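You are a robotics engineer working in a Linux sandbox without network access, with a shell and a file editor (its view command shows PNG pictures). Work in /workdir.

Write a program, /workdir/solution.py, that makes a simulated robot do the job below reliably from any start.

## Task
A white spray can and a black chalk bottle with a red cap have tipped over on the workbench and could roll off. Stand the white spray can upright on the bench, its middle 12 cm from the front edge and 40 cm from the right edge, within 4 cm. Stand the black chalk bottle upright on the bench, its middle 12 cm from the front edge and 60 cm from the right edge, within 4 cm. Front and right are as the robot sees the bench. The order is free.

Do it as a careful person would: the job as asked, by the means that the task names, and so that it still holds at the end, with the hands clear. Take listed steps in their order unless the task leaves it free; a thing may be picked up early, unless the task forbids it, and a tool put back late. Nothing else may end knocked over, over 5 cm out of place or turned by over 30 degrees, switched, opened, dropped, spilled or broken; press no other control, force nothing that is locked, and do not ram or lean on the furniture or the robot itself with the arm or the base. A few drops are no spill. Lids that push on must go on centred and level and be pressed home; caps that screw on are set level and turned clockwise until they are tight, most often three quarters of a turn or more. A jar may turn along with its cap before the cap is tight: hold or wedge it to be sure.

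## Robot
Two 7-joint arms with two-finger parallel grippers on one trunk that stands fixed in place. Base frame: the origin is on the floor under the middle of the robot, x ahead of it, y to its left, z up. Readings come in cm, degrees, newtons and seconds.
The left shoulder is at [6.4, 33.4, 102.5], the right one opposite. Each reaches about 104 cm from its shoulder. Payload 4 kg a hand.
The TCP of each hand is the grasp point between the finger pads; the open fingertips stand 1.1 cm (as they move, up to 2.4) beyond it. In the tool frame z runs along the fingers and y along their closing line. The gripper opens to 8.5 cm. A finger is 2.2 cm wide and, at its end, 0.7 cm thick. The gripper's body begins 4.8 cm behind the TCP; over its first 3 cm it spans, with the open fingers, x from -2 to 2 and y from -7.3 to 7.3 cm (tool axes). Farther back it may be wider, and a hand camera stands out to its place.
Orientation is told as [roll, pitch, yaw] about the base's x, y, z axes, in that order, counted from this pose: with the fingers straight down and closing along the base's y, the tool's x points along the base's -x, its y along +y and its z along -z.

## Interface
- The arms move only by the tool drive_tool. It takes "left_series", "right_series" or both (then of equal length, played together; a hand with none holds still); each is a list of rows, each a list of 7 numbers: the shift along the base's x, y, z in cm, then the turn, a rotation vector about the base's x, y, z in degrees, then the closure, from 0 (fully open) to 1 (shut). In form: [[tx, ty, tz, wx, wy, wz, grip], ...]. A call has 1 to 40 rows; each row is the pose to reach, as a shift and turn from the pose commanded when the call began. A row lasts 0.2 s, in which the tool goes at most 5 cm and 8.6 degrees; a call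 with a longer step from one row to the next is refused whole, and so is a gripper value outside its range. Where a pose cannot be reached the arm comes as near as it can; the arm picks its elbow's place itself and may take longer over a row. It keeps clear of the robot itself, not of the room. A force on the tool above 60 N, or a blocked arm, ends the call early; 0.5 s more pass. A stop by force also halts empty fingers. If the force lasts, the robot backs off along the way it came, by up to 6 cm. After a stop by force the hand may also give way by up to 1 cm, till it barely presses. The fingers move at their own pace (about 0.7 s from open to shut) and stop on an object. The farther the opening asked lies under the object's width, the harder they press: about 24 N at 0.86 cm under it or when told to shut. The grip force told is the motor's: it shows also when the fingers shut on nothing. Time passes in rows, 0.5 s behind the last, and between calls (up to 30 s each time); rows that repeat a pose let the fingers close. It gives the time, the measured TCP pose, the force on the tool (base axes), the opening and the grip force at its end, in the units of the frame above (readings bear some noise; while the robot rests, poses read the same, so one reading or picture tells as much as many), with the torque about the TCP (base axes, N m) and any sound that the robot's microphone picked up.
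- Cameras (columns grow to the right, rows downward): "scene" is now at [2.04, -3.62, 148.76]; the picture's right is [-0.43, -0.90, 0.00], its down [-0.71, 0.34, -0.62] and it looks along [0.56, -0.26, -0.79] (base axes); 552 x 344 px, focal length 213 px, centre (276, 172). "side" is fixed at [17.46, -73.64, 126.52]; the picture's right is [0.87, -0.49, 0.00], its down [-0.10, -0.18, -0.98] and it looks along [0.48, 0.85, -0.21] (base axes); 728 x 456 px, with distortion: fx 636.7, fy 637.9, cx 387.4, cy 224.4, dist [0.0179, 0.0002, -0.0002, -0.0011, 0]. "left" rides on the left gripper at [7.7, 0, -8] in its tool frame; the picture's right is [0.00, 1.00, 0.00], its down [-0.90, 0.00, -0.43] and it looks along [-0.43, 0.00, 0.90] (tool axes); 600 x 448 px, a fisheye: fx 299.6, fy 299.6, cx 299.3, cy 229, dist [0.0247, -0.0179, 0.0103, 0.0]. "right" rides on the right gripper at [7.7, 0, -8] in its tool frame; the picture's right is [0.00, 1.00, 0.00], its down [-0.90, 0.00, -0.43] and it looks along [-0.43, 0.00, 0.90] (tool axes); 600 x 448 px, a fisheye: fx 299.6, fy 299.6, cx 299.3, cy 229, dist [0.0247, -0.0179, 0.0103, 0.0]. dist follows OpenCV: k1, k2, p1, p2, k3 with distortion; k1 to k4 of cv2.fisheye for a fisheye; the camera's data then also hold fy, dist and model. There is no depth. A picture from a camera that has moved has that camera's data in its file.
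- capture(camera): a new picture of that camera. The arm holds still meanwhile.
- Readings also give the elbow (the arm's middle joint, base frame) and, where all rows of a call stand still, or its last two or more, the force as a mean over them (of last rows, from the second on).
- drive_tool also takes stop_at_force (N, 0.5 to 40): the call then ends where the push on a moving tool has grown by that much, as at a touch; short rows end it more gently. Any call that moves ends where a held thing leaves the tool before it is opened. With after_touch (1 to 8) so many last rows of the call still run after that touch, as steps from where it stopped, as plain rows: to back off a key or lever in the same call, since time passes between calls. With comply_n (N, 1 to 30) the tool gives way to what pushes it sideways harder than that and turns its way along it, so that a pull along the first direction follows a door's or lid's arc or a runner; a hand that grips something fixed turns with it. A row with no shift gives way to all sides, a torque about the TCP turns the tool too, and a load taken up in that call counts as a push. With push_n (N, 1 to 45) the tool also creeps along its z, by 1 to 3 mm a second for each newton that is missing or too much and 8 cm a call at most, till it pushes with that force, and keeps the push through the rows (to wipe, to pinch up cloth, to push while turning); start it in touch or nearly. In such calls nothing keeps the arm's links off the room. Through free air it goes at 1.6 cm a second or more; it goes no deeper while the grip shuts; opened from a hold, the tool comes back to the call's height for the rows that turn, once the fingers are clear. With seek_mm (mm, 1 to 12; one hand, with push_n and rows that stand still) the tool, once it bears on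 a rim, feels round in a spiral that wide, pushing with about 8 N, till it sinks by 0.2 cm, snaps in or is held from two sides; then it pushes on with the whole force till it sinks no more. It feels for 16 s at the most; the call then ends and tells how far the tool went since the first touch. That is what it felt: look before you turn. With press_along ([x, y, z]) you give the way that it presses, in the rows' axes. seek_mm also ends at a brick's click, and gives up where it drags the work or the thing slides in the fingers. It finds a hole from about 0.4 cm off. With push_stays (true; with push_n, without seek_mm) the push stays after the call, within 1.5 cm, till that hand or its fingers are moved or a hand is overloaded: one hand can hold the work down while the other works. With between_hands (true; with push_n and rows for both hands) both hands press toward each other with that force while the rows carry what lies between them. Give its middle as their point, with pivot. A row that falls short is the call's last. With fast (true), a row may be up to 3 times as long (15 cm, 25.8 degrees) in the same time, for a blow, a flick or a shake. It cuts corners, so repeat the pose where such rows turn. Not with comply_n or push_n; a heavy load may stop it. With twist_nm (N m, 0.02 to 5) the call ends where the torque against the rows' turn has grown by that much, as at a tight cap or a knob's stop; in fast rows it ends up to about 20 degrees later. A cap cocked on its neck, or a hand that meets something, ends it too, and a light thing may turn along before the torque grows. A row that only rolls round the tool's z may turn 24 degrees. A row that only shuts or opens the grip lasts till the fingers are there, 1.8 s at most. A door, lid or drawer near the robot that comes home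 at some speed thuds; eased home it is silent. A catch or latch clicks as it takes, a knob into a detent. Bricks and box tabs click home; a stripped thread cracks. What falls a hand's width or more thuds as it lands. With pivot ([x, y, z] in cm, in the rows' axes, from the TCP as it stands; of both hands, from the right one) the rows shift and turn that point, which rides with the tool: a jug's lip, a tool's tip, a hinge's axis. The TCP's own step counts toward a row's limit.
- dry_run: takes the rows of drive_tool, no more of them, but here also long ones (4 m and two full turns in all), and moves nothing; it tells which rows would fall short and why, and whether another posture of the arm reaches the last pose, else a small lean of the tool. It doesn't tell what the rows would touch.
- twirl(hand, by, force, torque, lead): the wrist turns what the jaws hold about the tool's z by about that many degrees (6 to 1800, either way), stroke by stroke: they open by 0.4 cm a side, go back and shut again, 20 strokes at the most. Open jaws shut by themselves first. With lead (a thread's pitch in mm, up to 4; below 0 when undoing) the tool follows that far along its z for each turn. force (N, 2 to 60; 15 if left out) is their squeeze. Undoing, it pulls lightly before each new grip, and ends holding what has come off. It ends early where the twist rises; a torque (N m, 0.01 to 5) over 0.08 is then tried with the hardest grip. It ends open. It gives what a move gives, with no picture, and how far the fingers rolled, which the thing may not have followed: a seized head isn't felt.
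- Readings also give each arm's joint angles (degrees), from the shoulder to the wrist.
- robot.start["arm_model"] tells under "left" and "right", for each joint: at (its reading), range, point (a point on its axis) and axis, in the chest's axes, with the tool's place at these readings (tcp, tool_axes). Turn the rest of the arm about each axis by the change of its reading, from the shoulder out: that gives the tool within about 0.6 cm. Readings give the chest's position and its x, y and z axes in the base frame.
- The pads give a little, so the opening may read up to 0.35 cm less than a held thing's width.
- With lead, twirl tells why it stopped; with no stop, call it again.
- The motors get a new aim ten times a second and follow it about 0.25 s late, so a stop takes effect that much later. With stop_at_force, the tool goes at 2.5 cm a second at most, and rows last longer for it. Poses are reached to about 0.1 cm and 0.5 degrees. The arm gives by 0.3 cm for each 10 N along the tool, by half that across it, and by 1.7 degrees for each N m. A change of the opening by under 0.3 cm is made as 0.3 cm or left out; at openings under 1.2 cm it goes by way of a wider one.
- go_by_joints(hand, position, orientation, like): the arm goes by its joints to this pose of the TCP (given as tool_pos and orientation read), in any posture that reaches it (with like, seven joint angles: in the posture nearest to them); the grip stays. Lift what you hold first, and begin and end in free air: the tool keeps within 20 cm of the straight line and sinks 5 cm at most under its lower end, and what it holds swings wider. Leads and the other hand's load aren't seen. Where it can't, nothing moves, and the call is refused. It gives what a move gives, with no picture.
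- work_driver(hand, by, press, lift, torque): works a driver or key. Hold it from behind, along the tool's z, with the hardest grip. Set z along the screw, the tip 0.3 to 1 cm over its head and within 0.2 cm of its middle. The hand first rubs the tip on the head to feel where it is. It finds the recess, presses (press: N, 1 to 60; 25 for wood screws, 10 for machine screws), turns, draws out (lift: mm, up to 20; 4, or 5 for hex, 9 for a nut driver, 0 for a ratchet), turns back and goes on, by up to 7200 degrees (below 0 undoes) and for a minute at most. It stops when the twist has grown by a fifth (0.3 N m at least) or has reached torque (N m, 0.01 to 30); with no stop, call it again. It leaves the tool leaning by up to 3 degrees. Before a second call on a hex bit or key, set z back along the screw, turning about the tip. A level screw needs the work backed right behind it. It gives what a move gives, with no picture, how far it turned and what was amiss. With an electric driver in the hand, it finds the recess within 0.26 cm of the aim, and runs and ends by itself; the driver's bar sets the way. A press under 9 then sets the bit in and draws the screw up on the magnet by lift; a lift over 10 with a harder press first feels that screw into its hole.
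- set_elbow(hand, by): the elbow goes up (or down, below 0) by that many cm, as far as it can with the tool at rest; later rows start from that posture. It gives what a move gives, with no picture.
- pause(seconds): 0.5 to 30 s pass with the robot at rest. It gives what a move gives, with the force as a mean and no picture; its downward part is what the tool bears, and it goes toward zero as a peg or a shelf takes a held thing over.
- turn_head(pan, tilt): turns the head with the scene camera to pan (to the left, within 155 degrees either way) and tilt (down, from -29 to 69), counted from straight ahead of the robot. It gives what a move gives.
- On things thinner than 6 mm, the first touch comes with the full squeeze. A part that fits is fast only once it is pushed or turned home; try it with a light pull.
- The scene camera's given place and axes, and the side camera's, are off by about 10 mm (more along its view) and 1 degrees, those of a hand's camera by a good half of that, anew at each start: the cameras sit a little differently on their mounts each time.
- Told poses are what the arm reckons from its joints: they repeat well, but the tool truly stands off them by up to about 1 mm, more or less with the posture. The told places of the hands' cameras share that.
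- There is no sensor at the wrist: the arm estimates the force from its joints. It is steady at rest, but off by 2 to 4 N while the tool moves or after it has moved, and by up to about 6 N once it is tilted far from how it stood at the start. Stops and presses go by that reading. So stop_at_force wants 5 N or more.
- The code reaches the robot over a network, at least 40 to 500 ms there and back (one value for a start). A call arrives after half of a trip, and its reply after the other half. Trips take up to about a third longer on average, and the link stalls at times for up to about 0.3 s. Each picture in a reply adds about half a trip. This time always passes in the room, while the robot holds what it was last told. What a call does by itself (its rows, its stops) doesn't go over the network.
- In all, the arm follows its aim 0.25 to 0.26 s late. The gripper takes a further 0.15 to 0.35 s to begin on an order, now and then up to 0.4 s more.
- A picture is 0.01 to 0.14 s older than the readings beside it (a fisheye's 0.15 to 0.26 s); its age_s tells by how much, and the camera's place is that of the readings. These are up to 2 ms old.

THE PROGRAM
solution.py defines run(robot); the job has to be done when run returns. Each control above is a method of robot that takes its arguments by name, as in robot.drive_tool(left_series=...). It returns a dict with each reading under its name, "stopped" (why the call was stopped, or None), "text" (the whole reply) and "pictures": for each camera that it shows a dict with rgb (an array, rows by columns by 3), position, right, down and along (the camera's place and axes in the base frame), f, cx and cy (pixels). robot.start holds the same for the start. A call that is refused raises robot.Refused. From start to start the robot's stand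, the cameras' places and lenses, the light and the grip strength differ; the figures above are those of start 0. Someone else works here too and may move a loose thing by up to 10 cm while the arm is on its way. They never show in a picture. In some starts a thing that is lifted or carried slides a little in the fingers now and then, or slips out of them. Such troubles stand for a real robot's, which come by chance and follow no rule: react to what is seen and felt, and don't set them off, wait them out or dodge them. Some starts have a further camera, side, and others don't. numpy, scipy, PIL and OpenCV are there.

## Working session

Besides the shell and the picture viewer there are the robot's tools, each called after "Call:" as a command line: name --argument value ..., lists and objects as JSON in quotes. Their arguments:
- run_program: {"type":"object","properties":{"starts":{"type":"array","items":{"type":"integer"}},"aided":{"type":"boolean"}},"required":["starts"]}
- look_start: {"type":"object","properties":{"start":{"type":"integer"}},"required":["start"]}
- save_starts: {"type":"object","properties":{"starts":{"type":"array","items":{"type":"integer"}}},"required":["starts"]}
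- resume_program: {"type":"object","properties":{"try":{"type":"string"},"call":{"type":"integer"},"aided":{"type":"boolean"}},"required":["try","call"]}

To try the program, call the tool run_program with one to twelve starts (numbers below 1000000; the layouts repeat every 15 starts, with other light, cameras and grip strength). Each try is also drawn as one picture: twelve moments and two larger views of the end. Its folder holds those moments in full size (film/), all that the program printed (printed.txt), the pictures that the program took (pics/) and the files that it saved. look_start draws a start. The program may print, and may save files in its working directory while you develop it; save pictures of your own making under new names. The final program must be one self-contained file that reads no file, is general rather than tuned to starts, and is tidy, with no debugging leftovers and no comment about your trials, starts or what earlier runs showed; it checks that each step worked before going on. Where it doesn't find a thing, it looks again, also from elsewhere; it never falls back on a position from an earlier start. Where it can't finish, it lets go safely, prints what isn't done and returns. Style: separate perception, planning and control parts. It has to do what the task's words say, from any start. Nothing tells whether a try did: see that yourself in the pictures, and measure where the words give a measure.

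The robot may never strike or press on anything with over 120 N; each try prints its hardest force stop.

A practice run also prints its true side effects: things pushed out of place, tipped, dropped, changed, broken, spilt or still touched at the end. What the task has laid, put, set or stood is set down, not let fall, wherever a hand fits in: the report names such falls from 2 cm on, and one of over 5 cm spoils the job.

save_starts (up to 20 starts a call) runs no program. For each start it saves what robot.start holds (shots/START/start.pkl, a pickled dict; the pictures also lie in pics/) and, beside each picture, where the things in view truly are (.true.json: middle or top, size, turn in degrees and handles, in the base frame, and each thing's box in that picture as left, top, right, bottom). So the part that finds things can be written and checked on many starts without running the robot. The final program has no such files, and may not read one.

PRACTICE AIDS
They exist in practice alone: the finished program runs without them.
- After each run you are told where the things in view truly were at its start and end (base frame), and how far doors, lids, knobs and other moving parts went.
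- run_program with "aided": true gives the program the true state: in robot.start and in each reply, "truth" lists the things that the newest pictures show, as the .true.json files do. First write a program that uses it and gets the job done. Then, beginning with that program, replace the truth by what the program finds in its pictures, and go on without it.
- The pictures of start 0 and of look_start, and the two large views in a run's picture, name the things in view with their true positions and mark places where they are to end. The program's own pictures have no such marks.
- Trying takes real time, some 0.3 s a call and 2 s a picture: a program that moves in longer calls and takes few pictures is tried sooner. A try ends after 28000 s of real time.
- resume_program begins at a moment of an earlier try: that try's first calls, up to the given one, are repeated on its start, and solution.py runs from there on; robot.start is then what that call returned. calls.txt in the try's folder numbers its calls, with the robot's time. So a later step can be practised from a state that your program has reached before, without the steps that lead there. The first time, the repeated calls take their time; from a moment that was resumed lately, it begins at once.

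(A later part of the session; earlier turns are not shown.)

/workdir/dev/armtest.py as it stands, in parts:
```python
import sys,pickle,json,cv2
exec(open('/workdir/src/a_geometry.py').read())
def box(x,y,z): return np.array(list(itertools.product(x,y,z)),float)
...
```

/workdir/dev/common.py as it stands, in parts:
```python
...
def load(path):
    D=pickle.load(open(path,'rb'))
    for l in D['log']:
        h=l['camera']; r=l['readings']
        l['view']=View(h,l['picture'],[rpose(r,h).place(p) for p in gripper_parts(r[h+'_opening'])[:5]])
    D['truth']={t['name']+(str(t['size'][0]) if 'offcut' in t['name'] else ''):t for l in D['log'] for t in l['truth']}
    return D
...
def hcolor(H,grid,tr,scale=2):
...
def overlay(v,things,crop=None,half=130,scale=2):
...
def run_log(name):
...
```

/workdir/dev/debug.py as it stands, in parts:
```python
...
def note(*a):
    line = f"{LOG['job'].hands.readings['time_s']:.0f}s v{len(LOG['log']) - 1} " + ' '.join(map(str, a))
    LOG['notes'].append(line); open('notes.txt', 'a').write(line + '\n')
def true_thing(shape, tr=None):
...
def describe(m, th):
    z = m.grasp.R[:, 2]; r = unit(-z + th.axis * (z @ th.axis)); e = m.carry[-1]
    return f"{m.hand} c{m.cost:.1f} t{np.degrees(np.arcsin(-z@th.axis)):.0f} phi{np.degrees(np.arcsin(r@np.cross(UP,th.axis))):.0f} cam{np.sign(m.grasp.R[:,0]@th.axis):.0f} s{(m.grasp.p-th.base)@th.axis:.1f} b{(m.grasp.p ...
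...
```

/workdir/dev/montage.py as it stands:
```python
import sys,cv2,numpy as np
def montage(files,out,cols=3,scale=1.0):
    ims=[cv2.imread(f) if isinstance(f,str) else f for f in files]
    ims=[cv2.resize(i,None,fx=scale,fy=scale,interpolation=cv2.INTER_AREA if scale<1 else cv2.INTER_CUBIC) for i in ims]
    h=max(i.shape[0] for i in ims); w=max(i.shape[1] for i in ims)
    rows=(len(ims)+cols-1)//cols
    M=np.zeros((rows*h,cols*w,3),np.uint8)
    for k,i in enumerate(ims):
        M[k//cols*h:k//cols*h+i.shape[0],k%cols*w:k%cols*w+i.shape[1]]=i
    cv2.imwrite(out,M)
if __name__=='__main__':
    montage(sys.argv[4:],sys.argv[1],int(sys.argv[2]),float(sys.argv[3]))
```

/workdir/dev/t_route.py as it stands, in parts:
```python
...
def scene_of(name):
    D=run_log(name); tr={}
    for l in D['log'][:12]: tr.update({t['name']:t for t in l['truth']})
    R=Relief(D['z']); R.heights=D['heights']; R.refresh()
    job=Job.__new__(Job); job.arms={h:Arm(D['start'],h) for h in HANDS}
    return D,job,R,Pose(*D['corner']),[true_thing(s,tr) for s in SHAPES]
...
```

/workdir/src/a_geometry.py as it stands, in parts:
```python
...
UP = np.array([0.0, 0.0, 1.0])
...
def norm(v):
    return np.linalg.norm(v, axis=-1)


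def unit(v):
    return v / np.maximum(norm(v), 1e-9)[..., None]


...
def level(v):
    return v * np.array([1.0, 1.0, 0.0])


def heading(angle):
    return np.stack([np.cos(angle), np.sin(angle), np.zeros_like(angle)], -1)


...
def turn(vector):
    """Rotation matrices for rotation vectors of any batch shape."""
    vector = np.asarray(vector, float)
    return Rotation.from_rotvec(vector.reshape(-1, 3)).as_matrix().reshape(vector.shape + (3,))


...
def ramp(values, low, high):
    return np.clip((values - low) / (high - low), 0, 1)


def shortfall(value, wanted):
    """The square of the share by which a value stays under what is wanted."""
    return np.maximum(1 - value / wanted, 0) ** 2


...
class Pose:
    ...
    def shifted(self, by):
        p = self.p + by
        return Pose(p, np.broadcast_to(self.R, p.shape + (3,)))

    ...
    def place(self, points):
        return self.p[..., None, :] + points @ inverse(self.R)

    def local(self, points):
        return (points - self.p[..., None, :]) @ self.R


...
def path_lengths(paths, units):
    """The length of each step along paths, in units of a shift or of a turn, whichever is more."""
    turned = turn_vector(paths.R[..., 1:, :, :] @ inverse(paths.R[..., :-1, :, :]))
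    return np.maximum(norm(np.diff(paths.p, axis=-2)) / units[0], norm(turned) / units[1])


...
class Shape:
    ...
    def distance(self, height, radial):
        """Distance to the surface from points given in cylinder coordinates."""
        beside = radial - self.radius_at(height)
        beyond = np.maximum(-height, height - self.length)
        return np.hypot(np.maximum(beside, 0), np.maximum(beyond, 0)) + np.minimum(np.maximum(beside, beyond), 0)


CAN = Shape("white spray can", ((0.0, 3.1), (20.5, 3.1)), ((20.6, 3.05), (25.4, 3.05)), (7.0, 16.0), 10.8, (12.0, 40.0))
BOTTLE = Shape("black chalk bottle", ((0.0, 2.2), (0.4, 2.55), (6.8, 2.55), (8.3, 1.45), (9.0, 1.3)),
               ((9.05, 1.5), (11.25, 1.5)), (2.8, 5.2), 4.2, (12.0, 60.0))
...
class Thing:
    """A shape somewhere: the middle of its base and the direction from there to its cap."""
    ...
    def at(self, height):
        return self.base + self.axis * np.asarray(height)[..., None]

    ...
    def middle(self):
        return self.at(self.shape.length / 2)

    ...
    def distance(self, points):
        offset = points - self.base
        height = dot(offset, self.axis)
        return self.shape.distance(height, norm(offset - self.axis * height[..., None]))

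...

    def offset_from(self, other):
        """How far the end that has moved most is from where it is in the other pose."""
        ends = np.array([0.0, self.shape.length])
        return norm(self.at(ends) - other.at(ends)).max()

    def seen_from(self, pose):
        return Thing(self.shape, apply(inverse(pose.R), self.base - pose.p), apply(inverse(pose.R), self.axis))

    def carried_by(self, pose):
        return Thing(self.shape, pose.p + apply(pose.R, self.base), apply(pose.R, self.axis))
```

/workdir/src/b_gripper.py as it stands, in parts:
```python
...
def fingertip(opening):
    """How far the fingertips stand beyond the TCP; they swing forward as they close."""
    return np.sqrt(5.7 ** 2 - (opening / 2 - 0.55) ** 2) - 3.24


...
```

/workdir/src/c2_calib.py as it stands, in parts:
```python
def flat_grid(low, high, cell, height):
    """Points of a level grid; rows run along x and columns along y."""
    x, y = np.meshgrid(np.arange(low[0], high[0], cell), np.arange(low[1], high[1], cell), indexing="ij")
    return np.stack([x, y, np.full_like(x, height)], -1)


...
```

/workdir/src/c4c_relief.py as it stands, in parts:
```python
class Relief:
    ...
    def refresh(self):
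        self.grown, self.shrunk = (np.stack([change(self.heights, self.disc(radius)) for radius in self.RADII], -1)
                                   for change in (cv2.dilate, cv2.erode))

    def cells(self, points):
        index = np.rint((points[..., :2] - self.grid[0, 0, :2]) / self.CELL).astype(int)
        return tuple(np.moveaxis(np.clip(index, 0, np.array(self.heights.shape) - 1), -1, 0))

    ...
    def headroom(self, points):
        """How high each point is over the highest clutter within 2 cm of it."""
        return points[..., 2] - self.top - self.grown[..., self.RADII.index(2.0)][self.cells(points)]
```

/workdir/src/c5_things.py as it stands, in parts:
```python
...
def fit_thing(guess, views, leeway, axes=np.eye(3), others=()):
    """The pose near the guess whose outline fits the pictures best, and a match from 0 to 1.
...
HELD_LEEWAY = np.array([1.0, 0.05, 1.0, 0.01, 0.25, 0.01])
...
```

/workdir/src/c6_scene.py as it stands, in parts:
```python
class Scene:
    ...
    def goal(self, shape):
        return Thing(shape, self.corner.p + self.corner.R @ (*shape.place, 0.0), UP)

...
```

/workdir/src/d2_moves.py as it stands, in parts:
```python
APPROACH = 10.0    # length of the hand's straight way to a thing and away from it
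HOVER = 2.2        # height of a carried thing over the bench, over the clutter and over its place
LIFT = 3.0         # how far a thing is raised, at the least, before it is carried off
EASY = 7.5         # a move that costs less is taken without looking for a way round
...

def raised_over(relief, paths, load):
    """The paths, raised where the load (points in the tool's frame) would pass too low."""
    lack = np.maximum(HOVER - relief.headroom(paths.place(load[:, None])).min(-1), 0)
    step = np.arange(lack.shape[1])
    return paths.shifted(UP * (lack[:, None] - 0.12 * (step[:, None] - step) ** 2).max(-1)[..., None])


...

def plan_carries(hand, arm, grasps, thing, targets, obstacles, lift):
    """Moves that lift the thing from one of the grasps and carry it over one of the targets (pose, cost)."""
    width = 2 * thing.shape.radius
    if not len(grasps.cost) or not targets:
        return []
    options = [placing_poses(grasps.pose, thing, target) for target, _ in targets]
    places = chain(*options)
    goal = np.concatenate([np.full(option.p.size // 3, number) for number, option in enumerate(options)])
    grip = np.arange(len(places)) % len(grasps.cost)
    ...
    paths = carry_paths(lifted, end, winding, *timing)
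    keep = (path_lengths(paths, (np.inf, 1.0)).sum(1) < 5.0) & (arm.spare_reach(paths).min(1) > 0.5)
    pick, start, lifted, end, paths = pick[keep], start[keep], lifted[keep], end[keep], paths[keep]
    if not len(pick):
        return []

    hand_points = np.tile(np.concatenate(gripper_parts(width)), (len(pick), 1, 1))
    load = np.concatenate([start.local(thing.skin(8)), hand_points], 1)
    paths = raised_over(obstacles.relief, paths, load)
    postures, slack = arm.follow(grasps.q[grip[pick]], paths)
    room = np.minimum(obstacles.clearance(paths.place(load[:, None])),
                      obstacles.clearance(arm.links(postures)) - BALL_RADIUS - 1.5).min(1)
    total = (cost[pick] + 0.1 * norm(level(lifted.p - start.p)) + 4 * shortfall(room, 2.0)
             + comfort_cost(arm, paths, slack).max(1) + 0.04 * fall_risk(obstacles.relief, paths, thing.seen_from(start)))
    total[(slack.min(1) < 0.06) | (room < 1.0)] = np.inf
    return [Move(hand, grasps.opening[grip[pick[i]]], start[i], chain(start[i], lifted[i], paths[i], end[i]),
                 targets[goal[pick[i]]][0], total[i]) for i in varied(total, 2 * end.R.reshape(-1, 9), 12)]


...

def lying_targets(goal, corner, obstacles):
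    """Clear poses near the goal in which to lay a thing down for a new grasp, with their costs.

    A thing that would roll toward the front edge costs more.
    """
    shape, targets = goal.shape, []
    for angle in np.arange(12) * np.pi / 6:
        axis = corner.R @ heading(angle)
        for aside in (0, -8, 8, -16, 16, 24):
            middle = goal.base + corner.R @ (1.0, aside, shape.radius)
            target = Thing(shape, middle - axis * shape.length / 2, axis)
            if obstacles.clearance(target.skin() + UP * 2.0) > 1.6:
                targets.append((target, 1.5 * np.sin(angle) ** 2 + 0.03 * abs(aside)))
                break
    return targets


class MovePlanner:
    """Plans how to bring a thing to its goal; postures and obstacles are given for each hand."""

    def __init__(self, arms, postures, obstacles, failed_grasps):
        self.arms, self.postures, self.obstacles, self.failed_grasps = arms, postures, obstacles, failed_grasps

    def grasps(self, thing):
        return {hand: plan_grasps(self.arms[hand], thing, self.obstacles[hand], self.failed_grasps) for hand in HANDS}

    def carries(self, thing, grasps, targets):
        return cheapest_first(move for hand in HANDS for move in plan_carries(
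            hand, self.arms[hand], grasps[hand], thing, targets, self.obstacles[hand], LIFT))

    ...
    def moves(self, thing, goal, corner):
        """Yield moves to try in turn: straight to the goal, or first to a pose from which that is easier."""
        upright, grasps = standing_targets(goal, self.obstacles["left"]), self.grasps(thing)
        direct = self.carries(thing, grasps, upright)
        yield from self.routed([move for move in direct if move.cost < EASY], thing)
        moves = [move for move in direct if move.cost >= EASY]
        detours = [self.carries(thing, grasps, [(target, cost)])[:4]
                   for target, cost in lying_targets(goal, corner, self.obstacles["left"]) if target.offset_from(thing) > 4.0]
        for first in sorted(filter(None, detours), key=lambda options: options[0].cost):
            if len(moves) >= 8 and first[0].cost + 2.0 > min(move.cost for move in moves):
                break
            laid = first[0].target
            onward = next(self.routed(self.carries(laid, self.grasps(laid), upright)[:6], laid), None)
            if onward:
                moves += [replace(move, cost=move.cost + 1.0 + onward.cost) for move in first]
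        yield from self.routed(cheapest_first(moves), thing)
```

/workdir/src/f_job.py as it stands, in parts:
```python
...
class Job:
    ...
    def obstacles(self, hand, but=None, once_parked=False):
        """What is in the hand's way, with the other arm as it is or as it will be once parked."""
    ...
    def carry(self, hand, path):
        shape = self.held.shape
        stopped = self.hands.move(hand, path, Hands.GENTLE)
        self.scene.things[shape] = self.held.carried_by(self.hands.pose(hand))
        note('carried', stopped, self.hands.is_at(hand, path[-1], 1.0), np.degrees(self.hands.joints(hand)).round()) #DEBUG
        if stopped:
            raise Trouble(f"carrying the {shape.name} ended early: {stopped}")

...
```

```bash
cd /workdir/dev && cat common.py t_moves.py; cat t_held.py | head -40
```

```text
import pickle,glob,time,sys
sys.path.insert(0,'/workdir/dev')
from montage import montage
for f in sorted(glob.glob('/workdir/src/[a-e]*.py')): exec(compile(open(f).read(),f,'exec'))
note=lambda *a: print(*a) if VERBOSE else 0
VERBOSE=False
np.set_printoptions(precision=2,suppress=True,linewidth=170)
def rpose(r,h): return Pose(np.array(r[h+'_tool_pos']),Rotation.from_euler('xyz',r[h+'_orientation'],degrees=True).as_matrix()@FINGERS_DOWN)
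def load(path):
    D=pickle.load(open(path,'rb'))
    for l in D['log']:
        h=l['camera']; r=l['readings']
        l['view']=View(h,l['picture'],[rpose(r,h).place(p) for p in gripper_parts(r[h+'_opening'])[:5]])
    D['truth']={t['name']+(str(t['size'][0]) if 'offcut' in t['name'] else ''):t for l in D['log'] for t in l['truth']}
    return D
LOGS=sorted(glob.glob('/workdir/runs/00[45]_*/log.pkl'))
def true_things(tr):
    out={}
    for sh,n,c,h in ((CAN,'fly spray can','fly spray cap',11.8),(BOTTLE,'chalk bottle','chalk bottle cap',5.35)):
        y=np.radians(tr[n]['yaw']); a=np.array([-np.sin(y),np.cos(y),0]); out[sh.name]=Thing(sh,np.array(tr[n]['centre'])-a*h,a)
    return out
def ready(p):
    D=load(p); z,e=pickle.load(open(p.replace('log.pkl','cal.pkl'),'rb'))
    for l in D['log']: l['view'].correct(e[l['camera']],0.3); l['view'].balance(z)
    D['z']=z; return D
def hcolor(H,grid,tr,scale=2):
    im=cv2.applyColorMap(np.clip(np.sqrt(np.maximum(H,0)/28)*255,0,255).astype('uint8'),cv2.COLORMAP_TURBO)
    im=cv2.resize(im,None,fx=scale,fy=scale,interpolation=cv2.INTER_NEAREST); cell=grid[1,0,0]-grid[0,0,0]
    for n,t in tr.items():
        if 'size' in t and 'centre' in t:
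            sz=t['size']; y=np.radians(t['yaw'])
            if t['tilt']==90: sz=[sz[0],sz[2]]
            c=np.array([[-1,-1],[1,-1],[1,1],[-1,1]])*np.array(sz[:2])/2@np.array([[np.cos(y),np.sin(y)],[-np.sin(y),np.cos(y)]])+t['centre'][:2]
            uv=((c-grid[0,0,:2])/cell+.5)[:,::-1]*scale
            cv2.polylines(im,[uv.astype(np.int32)],True,(255,255,255),1)
    return im[::-1,::-1].copy()
def overlay(v,things,crop=None,half=130,scale=2):
    im=np.clip(v.picture['rgb'][...,::-1].astype(float)*(0.7+0.3*v.lens.clear[...,None]),0,255).astype('uint8')
    im=cv2.resize(im,None,fx=scale,fy=scale,interpolation=cv2.INTER_CUBIC)
    rays=v.lens.all_rays@v.pose.R.T
    for th,col in zip(things,[(0,255,0),(255,0,255),(255,255,0),(0,255,255)]):
        for g in ray_gaps(th,v.pose.p,rays):
            m=(cv2.resize(g.astype('float32').clip(-3,3),None,fx=scale,fy=scale)<0).astype('uint8')
            cv2.drawContours(im,cv2.findContours(m,cv2.RETR_LIST,cv2.CHAIN_APPROX_NONE)[0],-1,col,1)
    if crop is not None:
        c=v.pixels(crop[None])[0]*scale; im=cv2.getRectSubPix(im,(2*half*scale,)*2,(float(round(c[0])),float(round(c[1]))))
    return im
def err(th,tr):
    d=th.at(th.shape.length/2)-tr.middle; n=np.cross(UP,tr.axis)
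    return np.array([d@tr.axis,d@n,d[2],np.degrees(th.axis@n),np.degrees(th.axis[2])])
exec(open('/workdir/dev/debug.py').read().replace('def note(','def note_('))
def run_log(name):
    D=pickle.load(open(glob.glob(f'/workdir/runs/{name}*/log.pkl')[0],'rb')); D['z'],err_,wood=D['cal']
    class Lazy(dict):
        def __missing__(s,i):
            l=D['log'][i]; h=l['camera']; r=l['readings']
            v=View(h,l['picture'],l['solids']); v.correct(err_[h],0.3); v.balance(D['z'],wood[h]); v.tool=rpose(r,l['holder'] or h)
            v.truth={t['name']:t for t in l['truth']}; s[i]=v; return v
    D['V']=Lazy(); return D
from t_route import *
def show(job,R,corner,th,oth,n=2):
    goal=Thing(th.shape,corner.p+corner.R@(*th.shape.place,0.),UP)
    ob={h:Obstacles(R,[oth],parked(job,OTHER[h])[2]) for h in HANDS}
    t=time.time(); M=list(itertools.islice(MovePlanner(job.arms,{h:parked(job,h)[1] for h in HANDS},ob,[]).moves(th,goal,corner),n)); print(th.shape.name,len(M),round(time.time()-t,1),'s')
    for m in M:
        arm=job.arms[m.hand]; p,q,_=parked(job,m.hand)
        low=m.carry[-1].shifted(-UP*HOVER); held=th.seen_from(m.grasp[None]); T=th.seen_from(m.grasp).carried_by(m.carry)
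        print('  ',describe(m,th),'risk',fall_risk(R,m.carry[None],held).round(),'rows',path_lengths(m.carry,(3,.125)).sum().round())
        if m is M[0]: print('      low',(T.skin()[...,2].min(-1)-R.top)[::2].round(1),'\n      x  ',T.middle[::2,0].round(),'\n      tilt',np.degrees(T.tilt)[::2].round(),'\n      head',np.degrees(np.arctan2(T.axis[::2,1],T.axis[::2,0])).round())
    return M
if __name__=='__main__':
  for name in sys.argv[1:]:
    D,job,R,corner,(can,bot)=scene_of(name); g=Thing(CAN,corner.p+corner.R@(*CAN.place,0.),UP); print(name)
    show(job,R,corner,can,bot); M=show(job,R,corner,bot,g)
    if M[0].target.lies: show(job,R,corner,M[0].target,g,2)
from common import *
ims=[]; Ds={}
for a in sys.argv[1:]:
    n,i=a.split(':'); i=int(i); D=Ds.get(n) or run_log(n); Ds[n]=D
    v=D['V'][i]; l=D['log'][i]; sh=CAN if l['held'][0]==CAN.name else BOTTLE
    g=Thing(sh,*l['held'][1:]).carried_by(v.tool); t=true_thing(sh,v.truth)
    ims+=[overlay(v,[t] if t else [g],scale=1),(np.dstack([likeness(v,sh)[...,0]*v.lens.clear]*2+[likeness(v,sh)[...,1]])*255).astype('uint8')]
montage(ims,'m1.png',4,0.7)
```

```bash
cd /workdir/dev && cat t_route.py | head -30; cat > t_own.py <<'E'
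from common import *
import re
ims=[]
for n in ['011_start8','011_start9','011_start10','011_start3','009_start9','009_start10']:
    D=run_log(n)
    for i,l in enumerate(D['log']):
        if l['holder']==l['camera'] and l['held']:
            v=D['V'][i]; sh=CAN if l['held'][0]==CAN.name else BOTTLE
            g=Thing(sh,*l['held'][1:]).carried_by(v.tool); t=true_thing(sh,v.truth)
            out=[]
            for dz,pit in ((0,0),(-1,0),(-1,.15),(-1,-.15),(-.5,.35),(-.5,-.35)):
                R=turn(v.tool.R[:,1]*pit); gg=Thing(sh,v.tool.p+R@(g.base-v.tool.p)+UP*-dz,R@g.axis)
                t0=time.time(); f,m=fit_thing(gg,[v],HELD_LEEWAY,v.tool.R); ends=np.array([0,sh.length])
                out.append(f"{m:.2f} {(f.at(ends)-g.at(ends))[:,2].round(1)}")
            print(n,i,sh.name[-6:],' | '.join(out),f'{time.time()-t0:.1f}s'); ims.append(overlay(v,[g,f],scale=1))
montage(ims[:12],'m1.png',4,0.55)
E
python t_own.py | sed -E 's/ +/ /g; s/\[ /[/g; s/ \]/]/g'
```

```text
from common import *
exec(open('/workdir/src/f_job.py').read())
def scene_of(name):
    D=run_log(name); tr={}
    for l in D['log'][:12]: tr.update({t['name']:t for t in l['truth']})
    R=Relief(D['z']); R.heights=D['heights']; R.refresh()
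    job=Job.__new__(Job); job.arms={h:Arm(D['start'],h) for h in HANDS}
    return D,job,R,Pose(*D['corner']),[true_thing(s,tr) for s in SHAPES]
def parked(job,h,P=None):
    p=job.station(h,*(P or Job.PARKED)); q=job.arms[h].posture(p[None])[0][0]
    return p,q,np.concatenate([job.arms[h].links(q),p.place(HAND_BALLS)])
if __name__=='__main__':
  for name in ('008_start6','008_start7','008_start8'):
    D,job,R,corner,(can,bot)=scene_of(name)
    goal=lambda s: Thing(s,corner.p+corner.R@(*s.place,0.),UP)
    for th,oth in ((can,bot),(bot,goal(CAN))):
        ob={h:Obstacles(R,[oth],parked(job,OTHER[h])[2]) for h in HANDS}
        t=time.time(); M=plan_moves(job.arms,th,goal(th.shape),corner,ob,[]); print(name,th.shape.name,len(M),round(time.time()-t,1))
        for m in M[:5]:
            arm=job.arms[m.hand]; p,q,_=parked(job,m.hand)
            r=plan_route(arm,q,p,m.grasp.backed(APPROACH),Obstacles(R,[oth,th],ob[m.hand].balls),FULL_OPENING)
            if r is None: print('  no route'); continue
            P,S=arm.follow(q,chain(r,m.carry)[None]); n=len(r)
            print('  ',describe(m,th)[:40],np.degrees(P[0,n]).round().astype(int),np.degrees(arm.posture(m.grasp[None])[0][0]).round().astype(int),np.degrees(P[0,-1]).round().astype(int),S.min().round(2),(ob[m.hand].clearance(arm.links(P))-5).min().round(1))
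  for h in HANDS: print(np.degrees(parked(job,h)[1]).round())
011_start8 16 ay can 0.73 [0.2 -0.3] | 0.83 [0.2 -0.3] | 0.68 [-0. -0.3] | 0.71 [0.4 -0.4] | 0.73 [0.4 -0.4] | 0.90 [0.3 -0.3] 0.2s
011_start8 29 bottle 0.84 [0.3 -0.1] | 0.82 [0.4 -0.1] | 0.83 [-0.2 0.3] | 0.84 [0.2 -0.1] | 0.87 [-0.1 0.1] | 0.85 [0.1 -0.1] 0.2s
011_start8 38 bottle 0.65 [0. 0.1] | 0.65 [0.2 0.] | 0.65 [0. 0.1] | 0.64 [0.1 0.2] | 0.64 [0.2 -0.2] | 0.64 [-0. 0.2] 0.2s
011_start9 16 ay can 0.79 [0.3 -0.4] | 0.80 [0.2 -0.4] | 0.71 [0.4 -0.5] | 0.69 [0.4 -0.5] | 0.84 [0.3 -0.3] | 0.84 [0.4 -0.5] 0.3s
011_start9 23 ay can 0.63 [-0. 0.] | 0.62 [0. 0.] | 0.62 [0.2 -0.1] | 0.63 [0.1 -0.] | 0.55 [-2.4 5.7] | 0.64 [-0.1 0.1] 0.2s
011_start9 36 bottle 0.85 [-0.1 0.] | 0.84 [-0. -0.4] | 0.82 [-0.1 -0.] | 0.82 [-0.2 -0.] | 0.86 [-0.1 0.] | 0.85 [-0.1 0.] 0.3s
011_start9 46 bottle 0.80 [0.1 0.6] | 0.80 [0.1 0.6] | 0.82 [0.2 0.6] | 0.81 [0.1 0.6] | 0.81 [0.1 0.6] | 0.82 [0.2 0.5] 0.3s
011_start10 16 ay can 0.65 [0.2 0.3] | 0.64 [0.5 0.2] | 0.65 [0.5 0.3] | 0.64 [0.5 0.2] | 0.65 [0.4 0.3] | 0.68 [0.4 0.2] 0.2s
011_start10 29 bottle 0.87 [0.2 -0.1] | 0.85 [0.2 -0.1] | 0.86 [-0. 0.3] | 0.86 [0.2 -0.] | 0.86 [0.1 0.1] | 0.87 [0.2 -0.1] 0.2s
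011_start10 38 bottle 0.64 [0.1 0.1] | 0.64 [0.2 -0.1] | 0.64 [0.2 -0.2] | 0.64 [0.1 0.1] | 0.64 [0.3 -0.2] | 0.65 [-0. 0.3] 0.2s
011_start3 16 ay can 0.64 [0.3 -0.4] | 0.63 [0.3 -0.3] | 0.64 [0.3 0.1] | 0.63 [0.1 0.8] | 0.63 [0.4 -0.6] | 0.64 [0.2 -0.1] 0.2s
011_start3 29 bottle 0.88 [0.1 -0.1] | 0.84 [0.1 0.2] | 0.83 [0.4 0.] | 0.84 [0.5 0.1] | 0.86 [0.1 0.] | 0.86 [0.1 -0.2] 0.2s
011_start3 40 bottle 0.65 [0. -0.1] | 0.65 [0. -0.1] | 0.65 [0. -0.1] | 0.64 [-0. 0.1] | 0.65 [0.1 -0.1] | 0.65 [-0.1 0.2] 0.2s
009_start9 16 ay can 0.63 [-0.1 -0.] | 0.64 [-0. -0.2] | 0.63 [0.1 -0.7] | 0.62 [0. -0.4] | 0.63 [0.1 -0.8] | 0.63 [-0.1 0.1] 0.2s
009_start9 30 bottle 0.60 [0.1 -0.9] | 0.62 [0.3 -0.7] | 0.62 [0.3 -0.7] | 0.63 [0.2 -0.6] | 0.62 [0.3 -0.9] | 0.62 [0.1 -0.5] 0.2s
009_start9 41 bottle 0.75 [-0.1 -0.1] | 0.74 [-0.1 -0.1] | 0.74 [-0.1 -0.1] | 0.75 [0. -0.1] | 0.76 [-0.1 -0.1] | 0.76 [0.1 -0.1] 0.3s
009_start10 16 ay can 0.64 [0.2 0.1] | 0.65 [0.2 0.4] | 0.64 [0.2 0.2] | 0.64 [0.1 0.3] | 0.64 [0.3 -0.1] | 0.64 [0.2 0.2] 0.2s
009_start10 23 ay can 0.64 [0.2 -0.2] | 0.65 [0.2 -0.] | 0.65 [0.2 -0.1] | 0.65 [0.2 -0.] | 0.65 [0.2 -0.2] | 0.64 [0.2 -0.1] 0.2s
009_start10 35 ay can 0.65 [-0.1 0.2] | 0.64 [-0.1 0.4] | 0.65 [-0.1 0.4] | 0.65 [-0.2 0.5] | 0.66 [-0.1 0.3] | 0.65 [0. 0.2] 0.2s
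009_start10 67 bottle 0.87 [0.1 -0.2] | 0.85 [0.3 -0.2] | 0.86 [0.2 -0.2] | 0.85 [0.2 -0.1] | 0.87 [0.1 -0.2] | 0.86 [0.2 -0.2] 0.2s
009_start10 76 bottle 0.63 [0.3 -0.2] | 0.63 [0.2 0.] | 0.63 [0.2 0.2] | 0.63 [0.2 0.1] | 0.63 [0.3 -0.2] | 0.64 [0. 0.2] 0.2s
009_start10 89 ay can 0.65 [-0.1 0.] | 0.64 [-0.1 0.1] | 0.64 [-0.1 0.] | 0.86 [-0.2 0.1] | 0.66 [-0.2 0.1] | 0.59 [-0.2 0.] 0.2s
```

View /workdir/dev/m1.png

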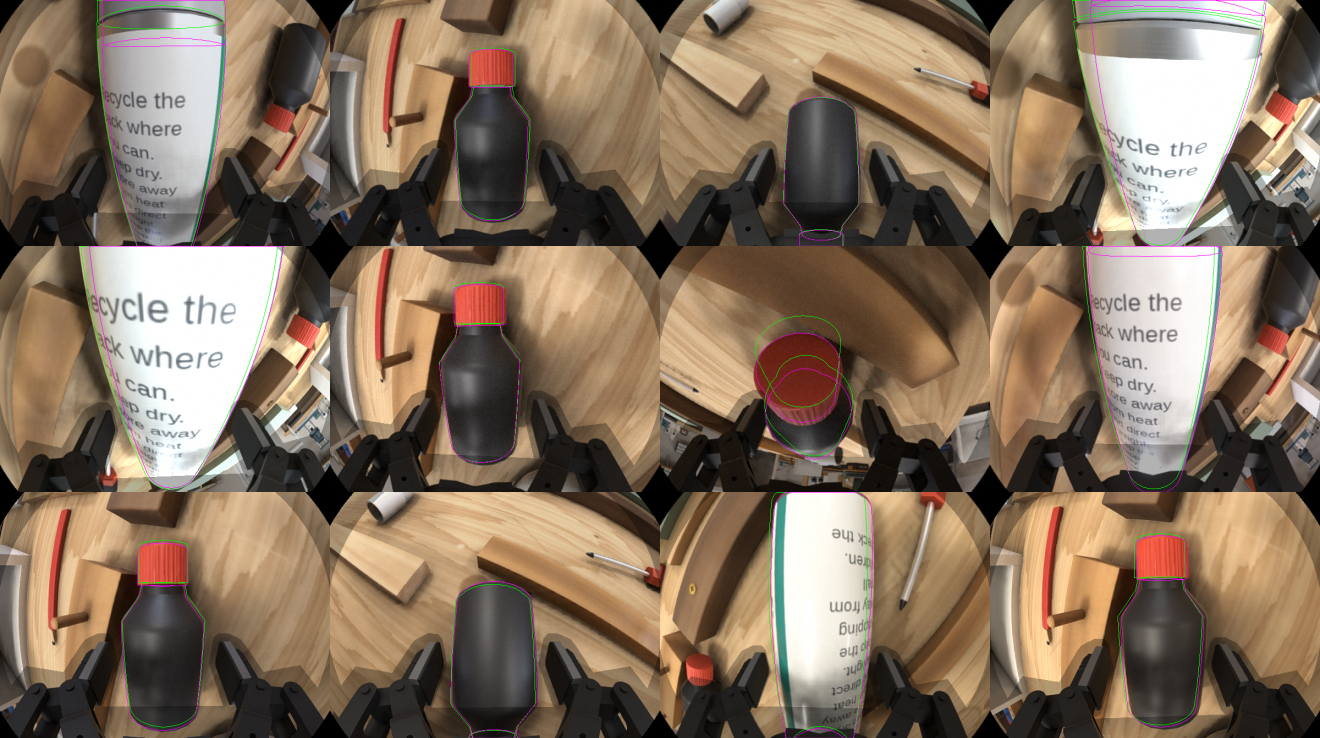

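```bash
cd /workdir && cp -r src keep/src_011 && python - <<'E'
import re
def sub(f,a,b,n=1):
    s=open(f).read(); assert s.count(a)>=1,(f,a); open(f,'w').write(s.replace(a,b,n))
# geometry
sub('src/a_geometry.py','''    def offset_from(self, other):''','''    def underside(self):
        """Points right under the axis from end to end, with the batch shape in front."""
        lowest = self.base - UP * self.shape.radius * np.sin(self.tilt)[..., None]
        return lowest[..., None, :] + self.axis[..., None, :] * np.linspace(0, self.shape.length, 9)[:, None]

    def offset_from(self, other):''')
# relief
sub('src/c4c_relief.py','''                                   for change in (cv2.dilate, cv2.erode))
''','''                                   for change in (cv2.dilate, cv2.erode))
        self.bare = np.minimum(ndimage.distance_transform_edt(np.pad(self.heights < 1.0, 1))[1:-1, 1:-1] * self.CELL, 11.0)
''')
s=open('src/c4c_relief.py').read()
s+='''
    def bare_around(self, points):
        """How far the bench is bare round the spot under each point."""
        return self.bare[self.cells(points)]
'''
s=s.replace("np.minimum(ndimage.distance_transform_edt(np.pad(self.heights < 1.0, 1))[1:-1, 1:-1] * self.CELL, 11.0)","ndimage.distance_transform_edt(np.pad(self.heights < 1.0, 1))[1:-1, 1:-1] * self.CELL")
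open('src/c4c_relief.py','w').write(s)
f='src/d2_moves.py'
sub(f,'''HOVER = 2.2        # height of a carried thing over the bench, over the clutter and over its place
''','''HOVER = 2.2        # height of a carried thing over the bench and over its place
LEAP = 3.5         # its height over clutter, which it must not catch if it sags in the fingers
''')
s=open(f).read()
a=s.index('def raised_over'); b=s.index('def plan_carries')
s=s[:a]+'''def raised_over(relief, paths, load, held):
    """The paths, raised where the load (points in the tool's frame) or the held thing would pass too low."""
    underside = held.carried_by(paths).underside()
    lack = np.concatenate([HOVER - relief.headroom(paths.place(load[:, None])),
                           LEAP * (relief.bare_around(underside) < 2.0) - relief.headroom(underside)], -1)
    step = np.arange(lack.shape[1])
    rise = (np.maximum(lack.max(-1), 0)[:, None] - 0.12 * (step[:, None] - step) ** 2).max(-1)
    return paths.shifted(UP * rise[..., None])


def fall_risk(relief, paths, held):
    """How much harm a slip could do along each path: by time, height, clutter below, and a slanting or poor grip."""
    shape, things = held.shape, held.carried_by(paths)
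    topples = ramp(things.tilt, 0.1, 0.5)
    fallen = Thing(shape, things.base, unit(level(things.axis)) * topples[..., None])
    cluttered = ramp(relief.bare_around(fallen.underside()).min(-1), 2.5, 1.5)
    height = things.at(shape.balance)[..., 2] - relief.top - shape.radius
    off_centre, _, stand_off = np.moveaxis(held.at(shape.balance), -1, 0)
    looseness = 0.8 + 1.3 * shortfall(fingertip(2 * shape.radius) - stand_off, 2.4) + 0.2 * np.abs(off_centre)
    harm = looseness * (1 + height / 4) * (cluttered + topples * (0.2 + 3 * np.abs(paths.R[..., 2, 1])))
    return (harm[:, 1:] * path_lengths(paths, (3.0, 0.13))).sum(1)


def legs(relief, carry, held):
    """A carry that crosses clutter, cut where the grip is worth a look: after the lift and after each crossing."""
    over = relief.bare_around(held.carried_by(carry).underside()).min(-1) < 2.0
    left = path_lengths(carry, (3.0, 0.13))[::-1].cumsum()[::-1]
    crossed = [step for step in range(5, len(left)) if over[step - 2:step].all() and not over[step] and left[step] > 3]
    cuts = [0] + [2] * bool(over[3:].any()) + crossed + [len(left)]
    return [carry[first + 1:last + 1] for first, last in zip(cuts, cuts[1:])]


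'''+s[b:]
s=s.replace('''    paths = raised_over(obstacles.relief, paths, load)
''','''    held = thing.seen_from(start[:, None])
    paths = raised_over(obstacles.relief, paths, load, held)
''').replace("fall_risk(obstacles.relief, paths, thing.seen_from(start))","fall_risk(obstacles.relief, paths, held)")
a=s.index('def lying_targets'); b=s.index('class MovePlanner')
s=s[:a]+'''def lying_targets(shape, near, corner, obstacles):
    """Clear poses near a point in which to lay a thing down for a new grasp, with their costs.

    A thing that could roll off the front edge costs more.
    """
    middles = flat_grid(near - 20, near + 21, 2.0, corner.p[2] + shape.radius).reshape(-1, 3)
    middles = middles[(corner.local(middles)[:, :2] > shape.length / 4 + 8).all(1)]
    targets = []
    for angle in np.arange(12) * np.pi / 6:
        axis = corner.R @ heading(angle)
        spots = Thing(shape, middles - axis * shape.length / 2, axis)
        room = np.min([obstacles.relief.bare_around(spots.underside())]
                      + [0.5 * other.distance(spots.underside()) for other in obstacles.things], (0, 2)) - shape.radius
        rolling = 1.5 * np.sin(angle) ** 2 * ramp(corner.local(middles)[:, 0], 28, 12)
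        cost = np.where(room > 0.5, rolling + 2 * shortfall(room, 4.0) + 0.08 * norm(level(middles - near)), np.inf)
        if np.isfinite(cost).any():
            targets.append((Thing(shape, spots.base[cost.argmin()], axis), rolling[cost.argmin()]))
    return targets


'''+s[b:]
s=s.replace('''        detours = [self.carries(thing, grasps, [(target, cost)])[:4]
                   for target, cost in lying_targets(goal, corner, self.obstacles["left"]) if target.offset_from(thing) > 4.0]
''','''        detours = [self.carries(thing, grasps, [(target, cost)])[:4] for near in (thing.middle, goal.middle)
                   for target, cost in lying_targets(thing.shape, near, corner, self.obstacles["left"])
                   if target.offset_from(thing) > 4.0]
''')
s=s.replace('''            if onward:
''','''            note('   detour', laid.middle.round(), laid.axis.round(1), round(first[0].cost, 1), onward and describe(onward, laid)[:45]) #DEBUG
            if onward:
''')
open(f,'w').write(s)
E
sed -i 's/held=th.seen_from(m.grasp\[None\])/held=th.seen_from(m.grasp[None,None])/' dev/t_moves.py
sed -i "s/^if __name__=='__main__':/import builtins\nif '-v' in sys.argv: sys.argv.remove('-v'); sys.modules['common'].VERBOSE=True\nif __name__=='__main__':/" dev/t_moves.py
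sed -i "s/'rows',path_lengths(m.carry,(3,.125)).sum().round())/'rows',path_lengths(m.carry,(3,.125)).sum().round(),'legs',[len(l) for l in legs(R,m.carry,th.seen_from(m.grasp))])/" dev/t_moves.py
cd dev && time python t_moves.py -v 011_start9 | sed -E 's/ +/ /g; s/\[ /[/g; s/ \]/]/g'
```

```text
011_start9
white spray can 2 2.8 s
 right c6.2 t15 phi21 cam1 s11.5 b0.7 o8.4 endz[-0.05 0.96 -0.26] tgt[57. -21. 101.][0. 0. 1.] risk [92.] rows 17.0 legs [2, 14, 11]
 low [0.1 5.9 4.7 3.3 4.5 4.8 4.7 4.8 4.6 4. 4.4 4.9 4.7 4.7] 
 x [77. 76. 74. 73. 71. 69. 68. 66. 65. 63. 62. 60. 59. 57.] 
 tilt [90. 90. 83. 76. 68. 60. 53. 45. 38. 30. 23. 15. 8. 0.] 
 head [129. 129. 127. 124. 121. 116. 109. 101. 97. 93. 93. 93. 93. -172.]
 right c6.5 t15 phi21 cam1 s11.5 b0.7 o8.4 endz[0.2 0.94 -0.26] tgt[57. -21. 101.][0. 0. 1.] risk [98.] rows 18.0 legs [2, 12, 13]
 detour [59. 4. 91.] [1. 0. 0.] 6.1 right c7.4 t15 phi-21 cam1 s4.6 b1.1 o7.3 end
 detour [59. 4. 91.] [0.9 -0.5 0.] 6.4 right c3.5 t22 phi-14 cam1 s5.2 b1.1 o7.3 end
 detour [77. 12. 91.] [1. 0. 0.] 7.1 None
 detour [77. 14. 91.] [0.9 -0.5 0.] 7.3 None
 detour [77. 10. 91.] [0.5 -0.9 0.] 7.5 None
 detour [77. 10. 91.] [0.5 -0.9 0.] 7.6 None
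 detour [77. 16. 91.] [0.9 0.5 0.] 7.9 None
 detour [77. 16. 91.] [0.9 0.5 0.] 8.0 None
black chalk bottle 2 20.5 s
 left c11.0 t-7 phi-21 cam1 s2.8 b1.1 o7.3 endz[0.11 -0.07 -0.99] tgt[59. 4. 91.][0.9 -0.5 0.] risk [40.] rows 13.0 legs [2, 25]
 low [0. 4.3 3.8 3. 3. 4.2 5.5 5.9 5.8 5.5 5.5 5.5 5. 3.5] 
 x [85. 85. 82. 80. 78. 75. 73. 71. 69. 67. 65. 63. 61. 59.] 
 tilt [90. 90. 90. 90. 90. 90. 90. 90. 90. 90. 90. 90. 90. 90.] 
 head [-69. -69. -69. -69. -69. -69. -65. -60. -55. -50. -45. -40. -35. -30.]
 left c11.1 t-7 phi-21 cam1 s2.8 b1.1 o7.3 endz[0.2 0.08 -0.98] tgt[59. 4. 91.][0.9 -0.5 0.] risk [43.] rows 14.0 legs [2, 11, 14]
black chalk bottle 2 3.0 s
 right c3.5 t22 phi-14 cam1 s5.2 b1.1 o7.3 endz[0.65 -0.65 -0.38] tgt[62. 0. 94.][0. 0. 1.] risk [20.] rows 14.0 legs [27]
 low [0.1 3.1 2.6 2.3 2.3 2.2 2.2 2.1 2.2 2.2 2.2 2.2 2.3 2.3] 
 x [59. 59. 59. 60. 60. 60. 60. 60. 61. 61. 61. 61. 61. 62.] 
 tilt [90. 90. 83. 75. 68. 60. 53. 45. 38. 30. 23. 15. 8. 0.] 
 head [-30. -30. -34. -37. -39. -41. -42. -42. -43. -45. -45. -45. -45. -25.]
 right c3.7 t22 phi-14 cam1 s5.2 b1.1 o7.3 endz[0.8 -0.46 -0.38] tgt[62. 0. 94.][0. 0. 1.] risk [24.] rows 14.0 legs [27]
real	0m27.536s
user	0m25.303s
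sys	0m2.415s
```

```bash
cd /workdir/dev && time python t_moves.py -v 011_start8 011_start3 009_start11 | sed -E 's/ +/ /g; s/\[ /[/g; s/ \]/]/g' | grep -vE "^ (x|head) " ; cat > t_map.py <<'E'
from t_route import *
ims=[]
for n in sys.argv[1:]:
    D,job,R,corner,th=scene_of(n); tr={}
    for l in D['log'][:12]: tr.update({t['name']+str(t.get('size',[0])[0]):t for t in l['truth']})
    sl=np.s_[100:360,240:640]; ims.append(hcolor(R.heights[sl],R.grid[sl],tr))
montage(ims,'m1.png',2,0.8)
E
python t_map.py 011_start8 011_start3 009_start11 011_start10
```

```text
011_start8
white spray can 2 2.6 s
 right c4.5 t0 phi21 cam1 s11.5 b1.1 o8.4 endz[0.21 0.98 -0.] tgt[59. -25. 101.][0. 0. 1.] risk [63.] rows 24.0 legs [2, 9, 16]
 low [-0. 5.5 5.5 5.6 5.4 4.8 4.3 3. 2.5 2.2 2.1 2.2 2.6 3.4] 
 tilt [90. 90. 90. 90. 90. 90. 90. 82. 68. 55. 41. 27. 14. 0.] 
 right c4.8 t0 phi21 cam1 s9.2 b0.7 o8.4 endz[0.21 0.98 -0.] tgt[59. -25. 101.][0. 0. 1.] risk [59.] rows 24.0 legs [2, 9, 16]
 detour [79. 5. 91.] [0.5 -0.9 0.] 5.6 None
 detour [77. 7. 91.] [1. 0. 0.] 5.7 None
 detour [77. 9. 91.] [0.9 -0.5 0.] 5.9 None
 detour [77. 11. 91.] [0.9 0.5 0.] 6.0 None
 detour [59. -5. 91.] [1. 0. 0.] 7.0 None
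 detour [59. -5. 91.] [0.9 -0.5 0.] 7.3 None
 detour [59. -5. 91.] [0.9 0.5 0.] 7.4 left c3.1 t30 phi14 cam1 s4.0 b1.1 o7.3 endz[
 detour [79. 1. 91.] [-0. -1. 0.] 7.7 None
 detour [59. -7. 91.] [-0.5 -0.9 0.] 7.8 None
 detour [59. -5. 91.] [0.5 -0.9 0.] 7.9 None
 detour [59. -5. 91.] [-0.9 -0.5 0.] 8.7 left c0.8 t45 phi0 cam-1 s4.6 b0.3 o7.3 endz[
black chalk bottle 2 45.9 s
 left c10.5 t-15 phi-14 cam1 s2.8 b1.1 o7.3 endz[-0.14 -0.27 -0.95] tgt[59. -5. 91.][-0.9 -0.5 0.] risk [40.] rows 20.0 legs [2, 11, 14]
 low [-0.1 4.3 3.7 4.6 5.5 5.5 5.6 5. 3.5 2.4 2.4 2.4 2.2 2.2] 
 tilt [90. 90. 90. 90. 90. 90. 90. 90. 90. 90. 90. 90. 90. 90.] 
 left c10.5 t-15 phi-14 cam1 s2.8 b1.1 o7.3 endz[-0.14 -0.27 -0.95] tgt[59. -5. 91.][-0.9 -0.5 0.] risk [40.] rows 20.0 legs [2, 11, 14]
black chalk bottle 2 6.6 s
 left c0.8 t45 phi0 cam-1 s4.6 b0.3 o7.3 endz[0.18 -0.68 -0.71] tgt[59. -5. 94.][0. 0. 1.] risk [5.] rows 19.0 legs [27]
 low [0. 3. 2.7 2.4 2.2 2.2 2.2 2.2 2.2 2.2 2.2 2.2 2.2 2.3] 
 tilt [90. 90. 83. 75. 68. 60. 53. 45. 38. 30. 23. 15. 8. 0.] 
 left c0.8 t45 phi0 cam-1 s4.6 b0.3 o7.3 endz[0.35 -0.61 -0.71] tgt[59. -5. 94.][0. 0. 1.] risk [6.] rows 20.0 legs [27]
011_start3
white spray can 2 3.8 s
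 right c2.2 t22 phi7 cam1 s9.3 b0.3 o8.4 endz[0.21 0.9 -0.38] tgt[54. -30. 101.][0. 0. 1.] risk [41.] rows 24.0 legs [2, 9, 16]
 low [0.1 5.9 6.6 6.8 6.3 5.2 4.7 3.3 2.9 2.7 2.6 2.6 2.9 3.2] 
 tilt [90. 90. 90. 90. 90. 90. 90. 82. 68. 55. 41. 27. 14. 0.] 
 right c2.3 t15 phi7 cam-1 s11.5 b-0.1 o8.4 endz[0.22 0.94 -0.26] tgt[54. -30. 101.][0. 0. 1.] risk [37.] rows 25.0 legs [2, 9, 16]
 detour [72. 4. 90.] [0.9 -0.5 0.] 3.1 None
 detour [74. 4. 90.] [1. 0. 0.] 3.2 None
 detour [74. 2. 90.] [0.5 -0.9 0.] 3.3 right c6.3 t15 phi-21 cam1 s5.2 b1.1 o7.3 end
 detour [74. 8. 90.] [0.9 0.5 0.] 3.5 None
 detour [74. -2. 90.] [0. -1. 0.] 4.0 right c2.7 t30 phi-7 cam1 s4.0 b0.7 o7.3 endz
 detour [54. -10. 90.] [1. 0. 0.] 4.0 right c4.6 t15 phi0 cam1 s4.6 b0.3 o7.3 endz[
 detour [54. -10. 90.] [0.9 -0.5 0.] 4.3 right c2.1 t30 phi-7 cam1 s4.0 b0.7 o7.3 endz
 detour [54. -10. 90.] [0.9 0.5 0.] 4.4 left c2.2 t30 phi14 cam1 s4.6 b1.1 o7.3 endz[
 detour [54. -10. 90.] [-0.9 -0.5 0.] 4.4 left c0.8 t45 phi0 cam-1 s4.6 b0.3 o7.3 endz[
black chalk bottle 2 49.1 s
 left c6.3 t-15 phi-21 cam1 s3.4 b1.1 o7.3 endz[-0.14 -0.28 -0.95] tgt[54. -10. 90.][-0.9 -0.5 0.] risk [40.] rows 20.0 legs [2, 11, 14]
 low [0.1 4.7 4.1 4.6 5.5 5.5 5.6 5. 3.5 2.4 2.4 2.4 2.3 2.2] 
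 tilt [90. 90. 90. 90. 90. 90. 90. 90. 90. 90. 90. 90. 90. 90.] 
 left c6.3 t-15 phi-21 cam-1 s3.4 b1.1 o7.3 endz[-0.14 -0.28 -0.95] tgt[54. -10. 90.][-0.9 -0.5 0.] risk [40.] rows 20.0 legs [2, 11, 14]
black chalk bottle 2 6.4 s
 left c0.8 t45 phi0 cam-1 s4.6 b0.3 o7.3 endz[0.19 -0.68 -0.71] tgt[54. -10. 94.][0. 0. 1.] risk [5.] rows 19.0 legs [27]
 low [0. 3. 2.7 2.4 2.2 2.2 2.2 2.2 2.2 2.2 2.2 2.2 2.2 2.3] 
 tilt [90. 90. 83. 75. 68. 60. 52. 45. 38. 30. 23. 15. 7. 0.] 
 left c0.8 t45 phi0 cam-1 s4.6 b0.3 o7.3 endz[0.36 -0.61 -0.71] tgt[54. -10. 94.][0. 0. 1.] risk [6.] rows 20.0 legs [27]
009_start11
white spray can 2 2.7 s
 right c5.0 t15 phi21 cam1 s9.2 b0.7 o8.4 endz[-0.05 0.96 -0.26] tgt[59. -20. 100.][0. 0. 1.] risk [55.] rows 24.0 legs [2, 10, 15]
 low [0.3 5.5 5.9 5.9 5.6 5.6 5.4 3.6 2.8 2.6 2.5 2.6 2.9 3.4] 
 tilt [90. 90. 90. 90. 90. 90. 90. 82. 68. 55. 41. 27. 14. 0.] 
 right c5.1 t22 phi21 cam1 s9.2 b0.7 o8.4 endz[-0.05 0.92 -0.38] tgt[59. -20. 100.][0. 0. 1.] risk [52.] rows 24.0 legs [2, 10, 15]
 detour [59. 0. 90.] [1. 0. 0.] 3.9 None
 detour [77. 16. 90.] [0.9 0.5 0.] 4.1 None
 detour [59. 0. 90.] [0.9 -0.5 0.] 4.2 None
 detour [77. 14. 90.] [0.9 -0.5 0.] 4.2 None
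 detour [59. 0. 90.] [-0.9 -0.5 0.] 4.3 left c0.8 t45 phi0 cam-1 s4.6 b0.3 o7.3 endz[
 detour [77. 14. 90.] [1. 0. 0.] 4.3 None
 detour [59. 0. 90.] [0.9 0.5 0.] 4.3 left c2.8 t30 phi14 cam1 s4.0 b1.1 o7.3 endz[
black chalk bottle 2 36.4 s
 left c6.1 t-15 phi-21 cam-1 s3.4 b1.1 o7.3 endz[-0.14 -0.27 -0.95] tgt[59. 0. 90.][-0.9 -0.5 0.] risk [44.] rows 21.0 legs [2, 10, 15]
 low [0.2 5.1 4.5 4.8 5.5 5.9 5.8 4.8 2.7 2.5 2.4 2.4 2.3 2.2] 
 tilt [90. 90. 90. 90. 90. 90. 90. 90. 90. 90. 90. 90. 90. 90.] 
 left c6.1 t-15 phi-21 cam1 s3.4 b1.1 o7.3 endz[-0.14 -0.27 -0.95] tgt[59. 0. 90.][-0.9 -0.5 0.] risk [44.] rows 21.0 legs [2, 10, 15]
black chalk bottle 2 7.0 s
 left c0.8 t45 phi0 cam-1 s4.6 b0.3 o7.3 endz[0.18 -0.68 -0.71] tgt[59. 0. 93.][0. 0. 1.] risk [5.] rows 18.0 legs [27]
 low [0. 3. 3. 3. 3. 3. 3. 2.7 2.4 2.2 2.2 2.2 2.3 2.4] 
 tilt [90. 90. 90. 90. 90. 90. 90. 82. 68. 55. 41. 27. 14. 0.] 
 left c0.8 t45 phi0 cam-1 s4.6 b0.3 o7.3 endz[0.35 -0.61 -0.71] tgt[59. 0. 93.][0. 0. 1.] risk [6.] rows 20.0 legs [27]
real	2m43.639s
user	2m24.492s
sys	0m17.880s
```

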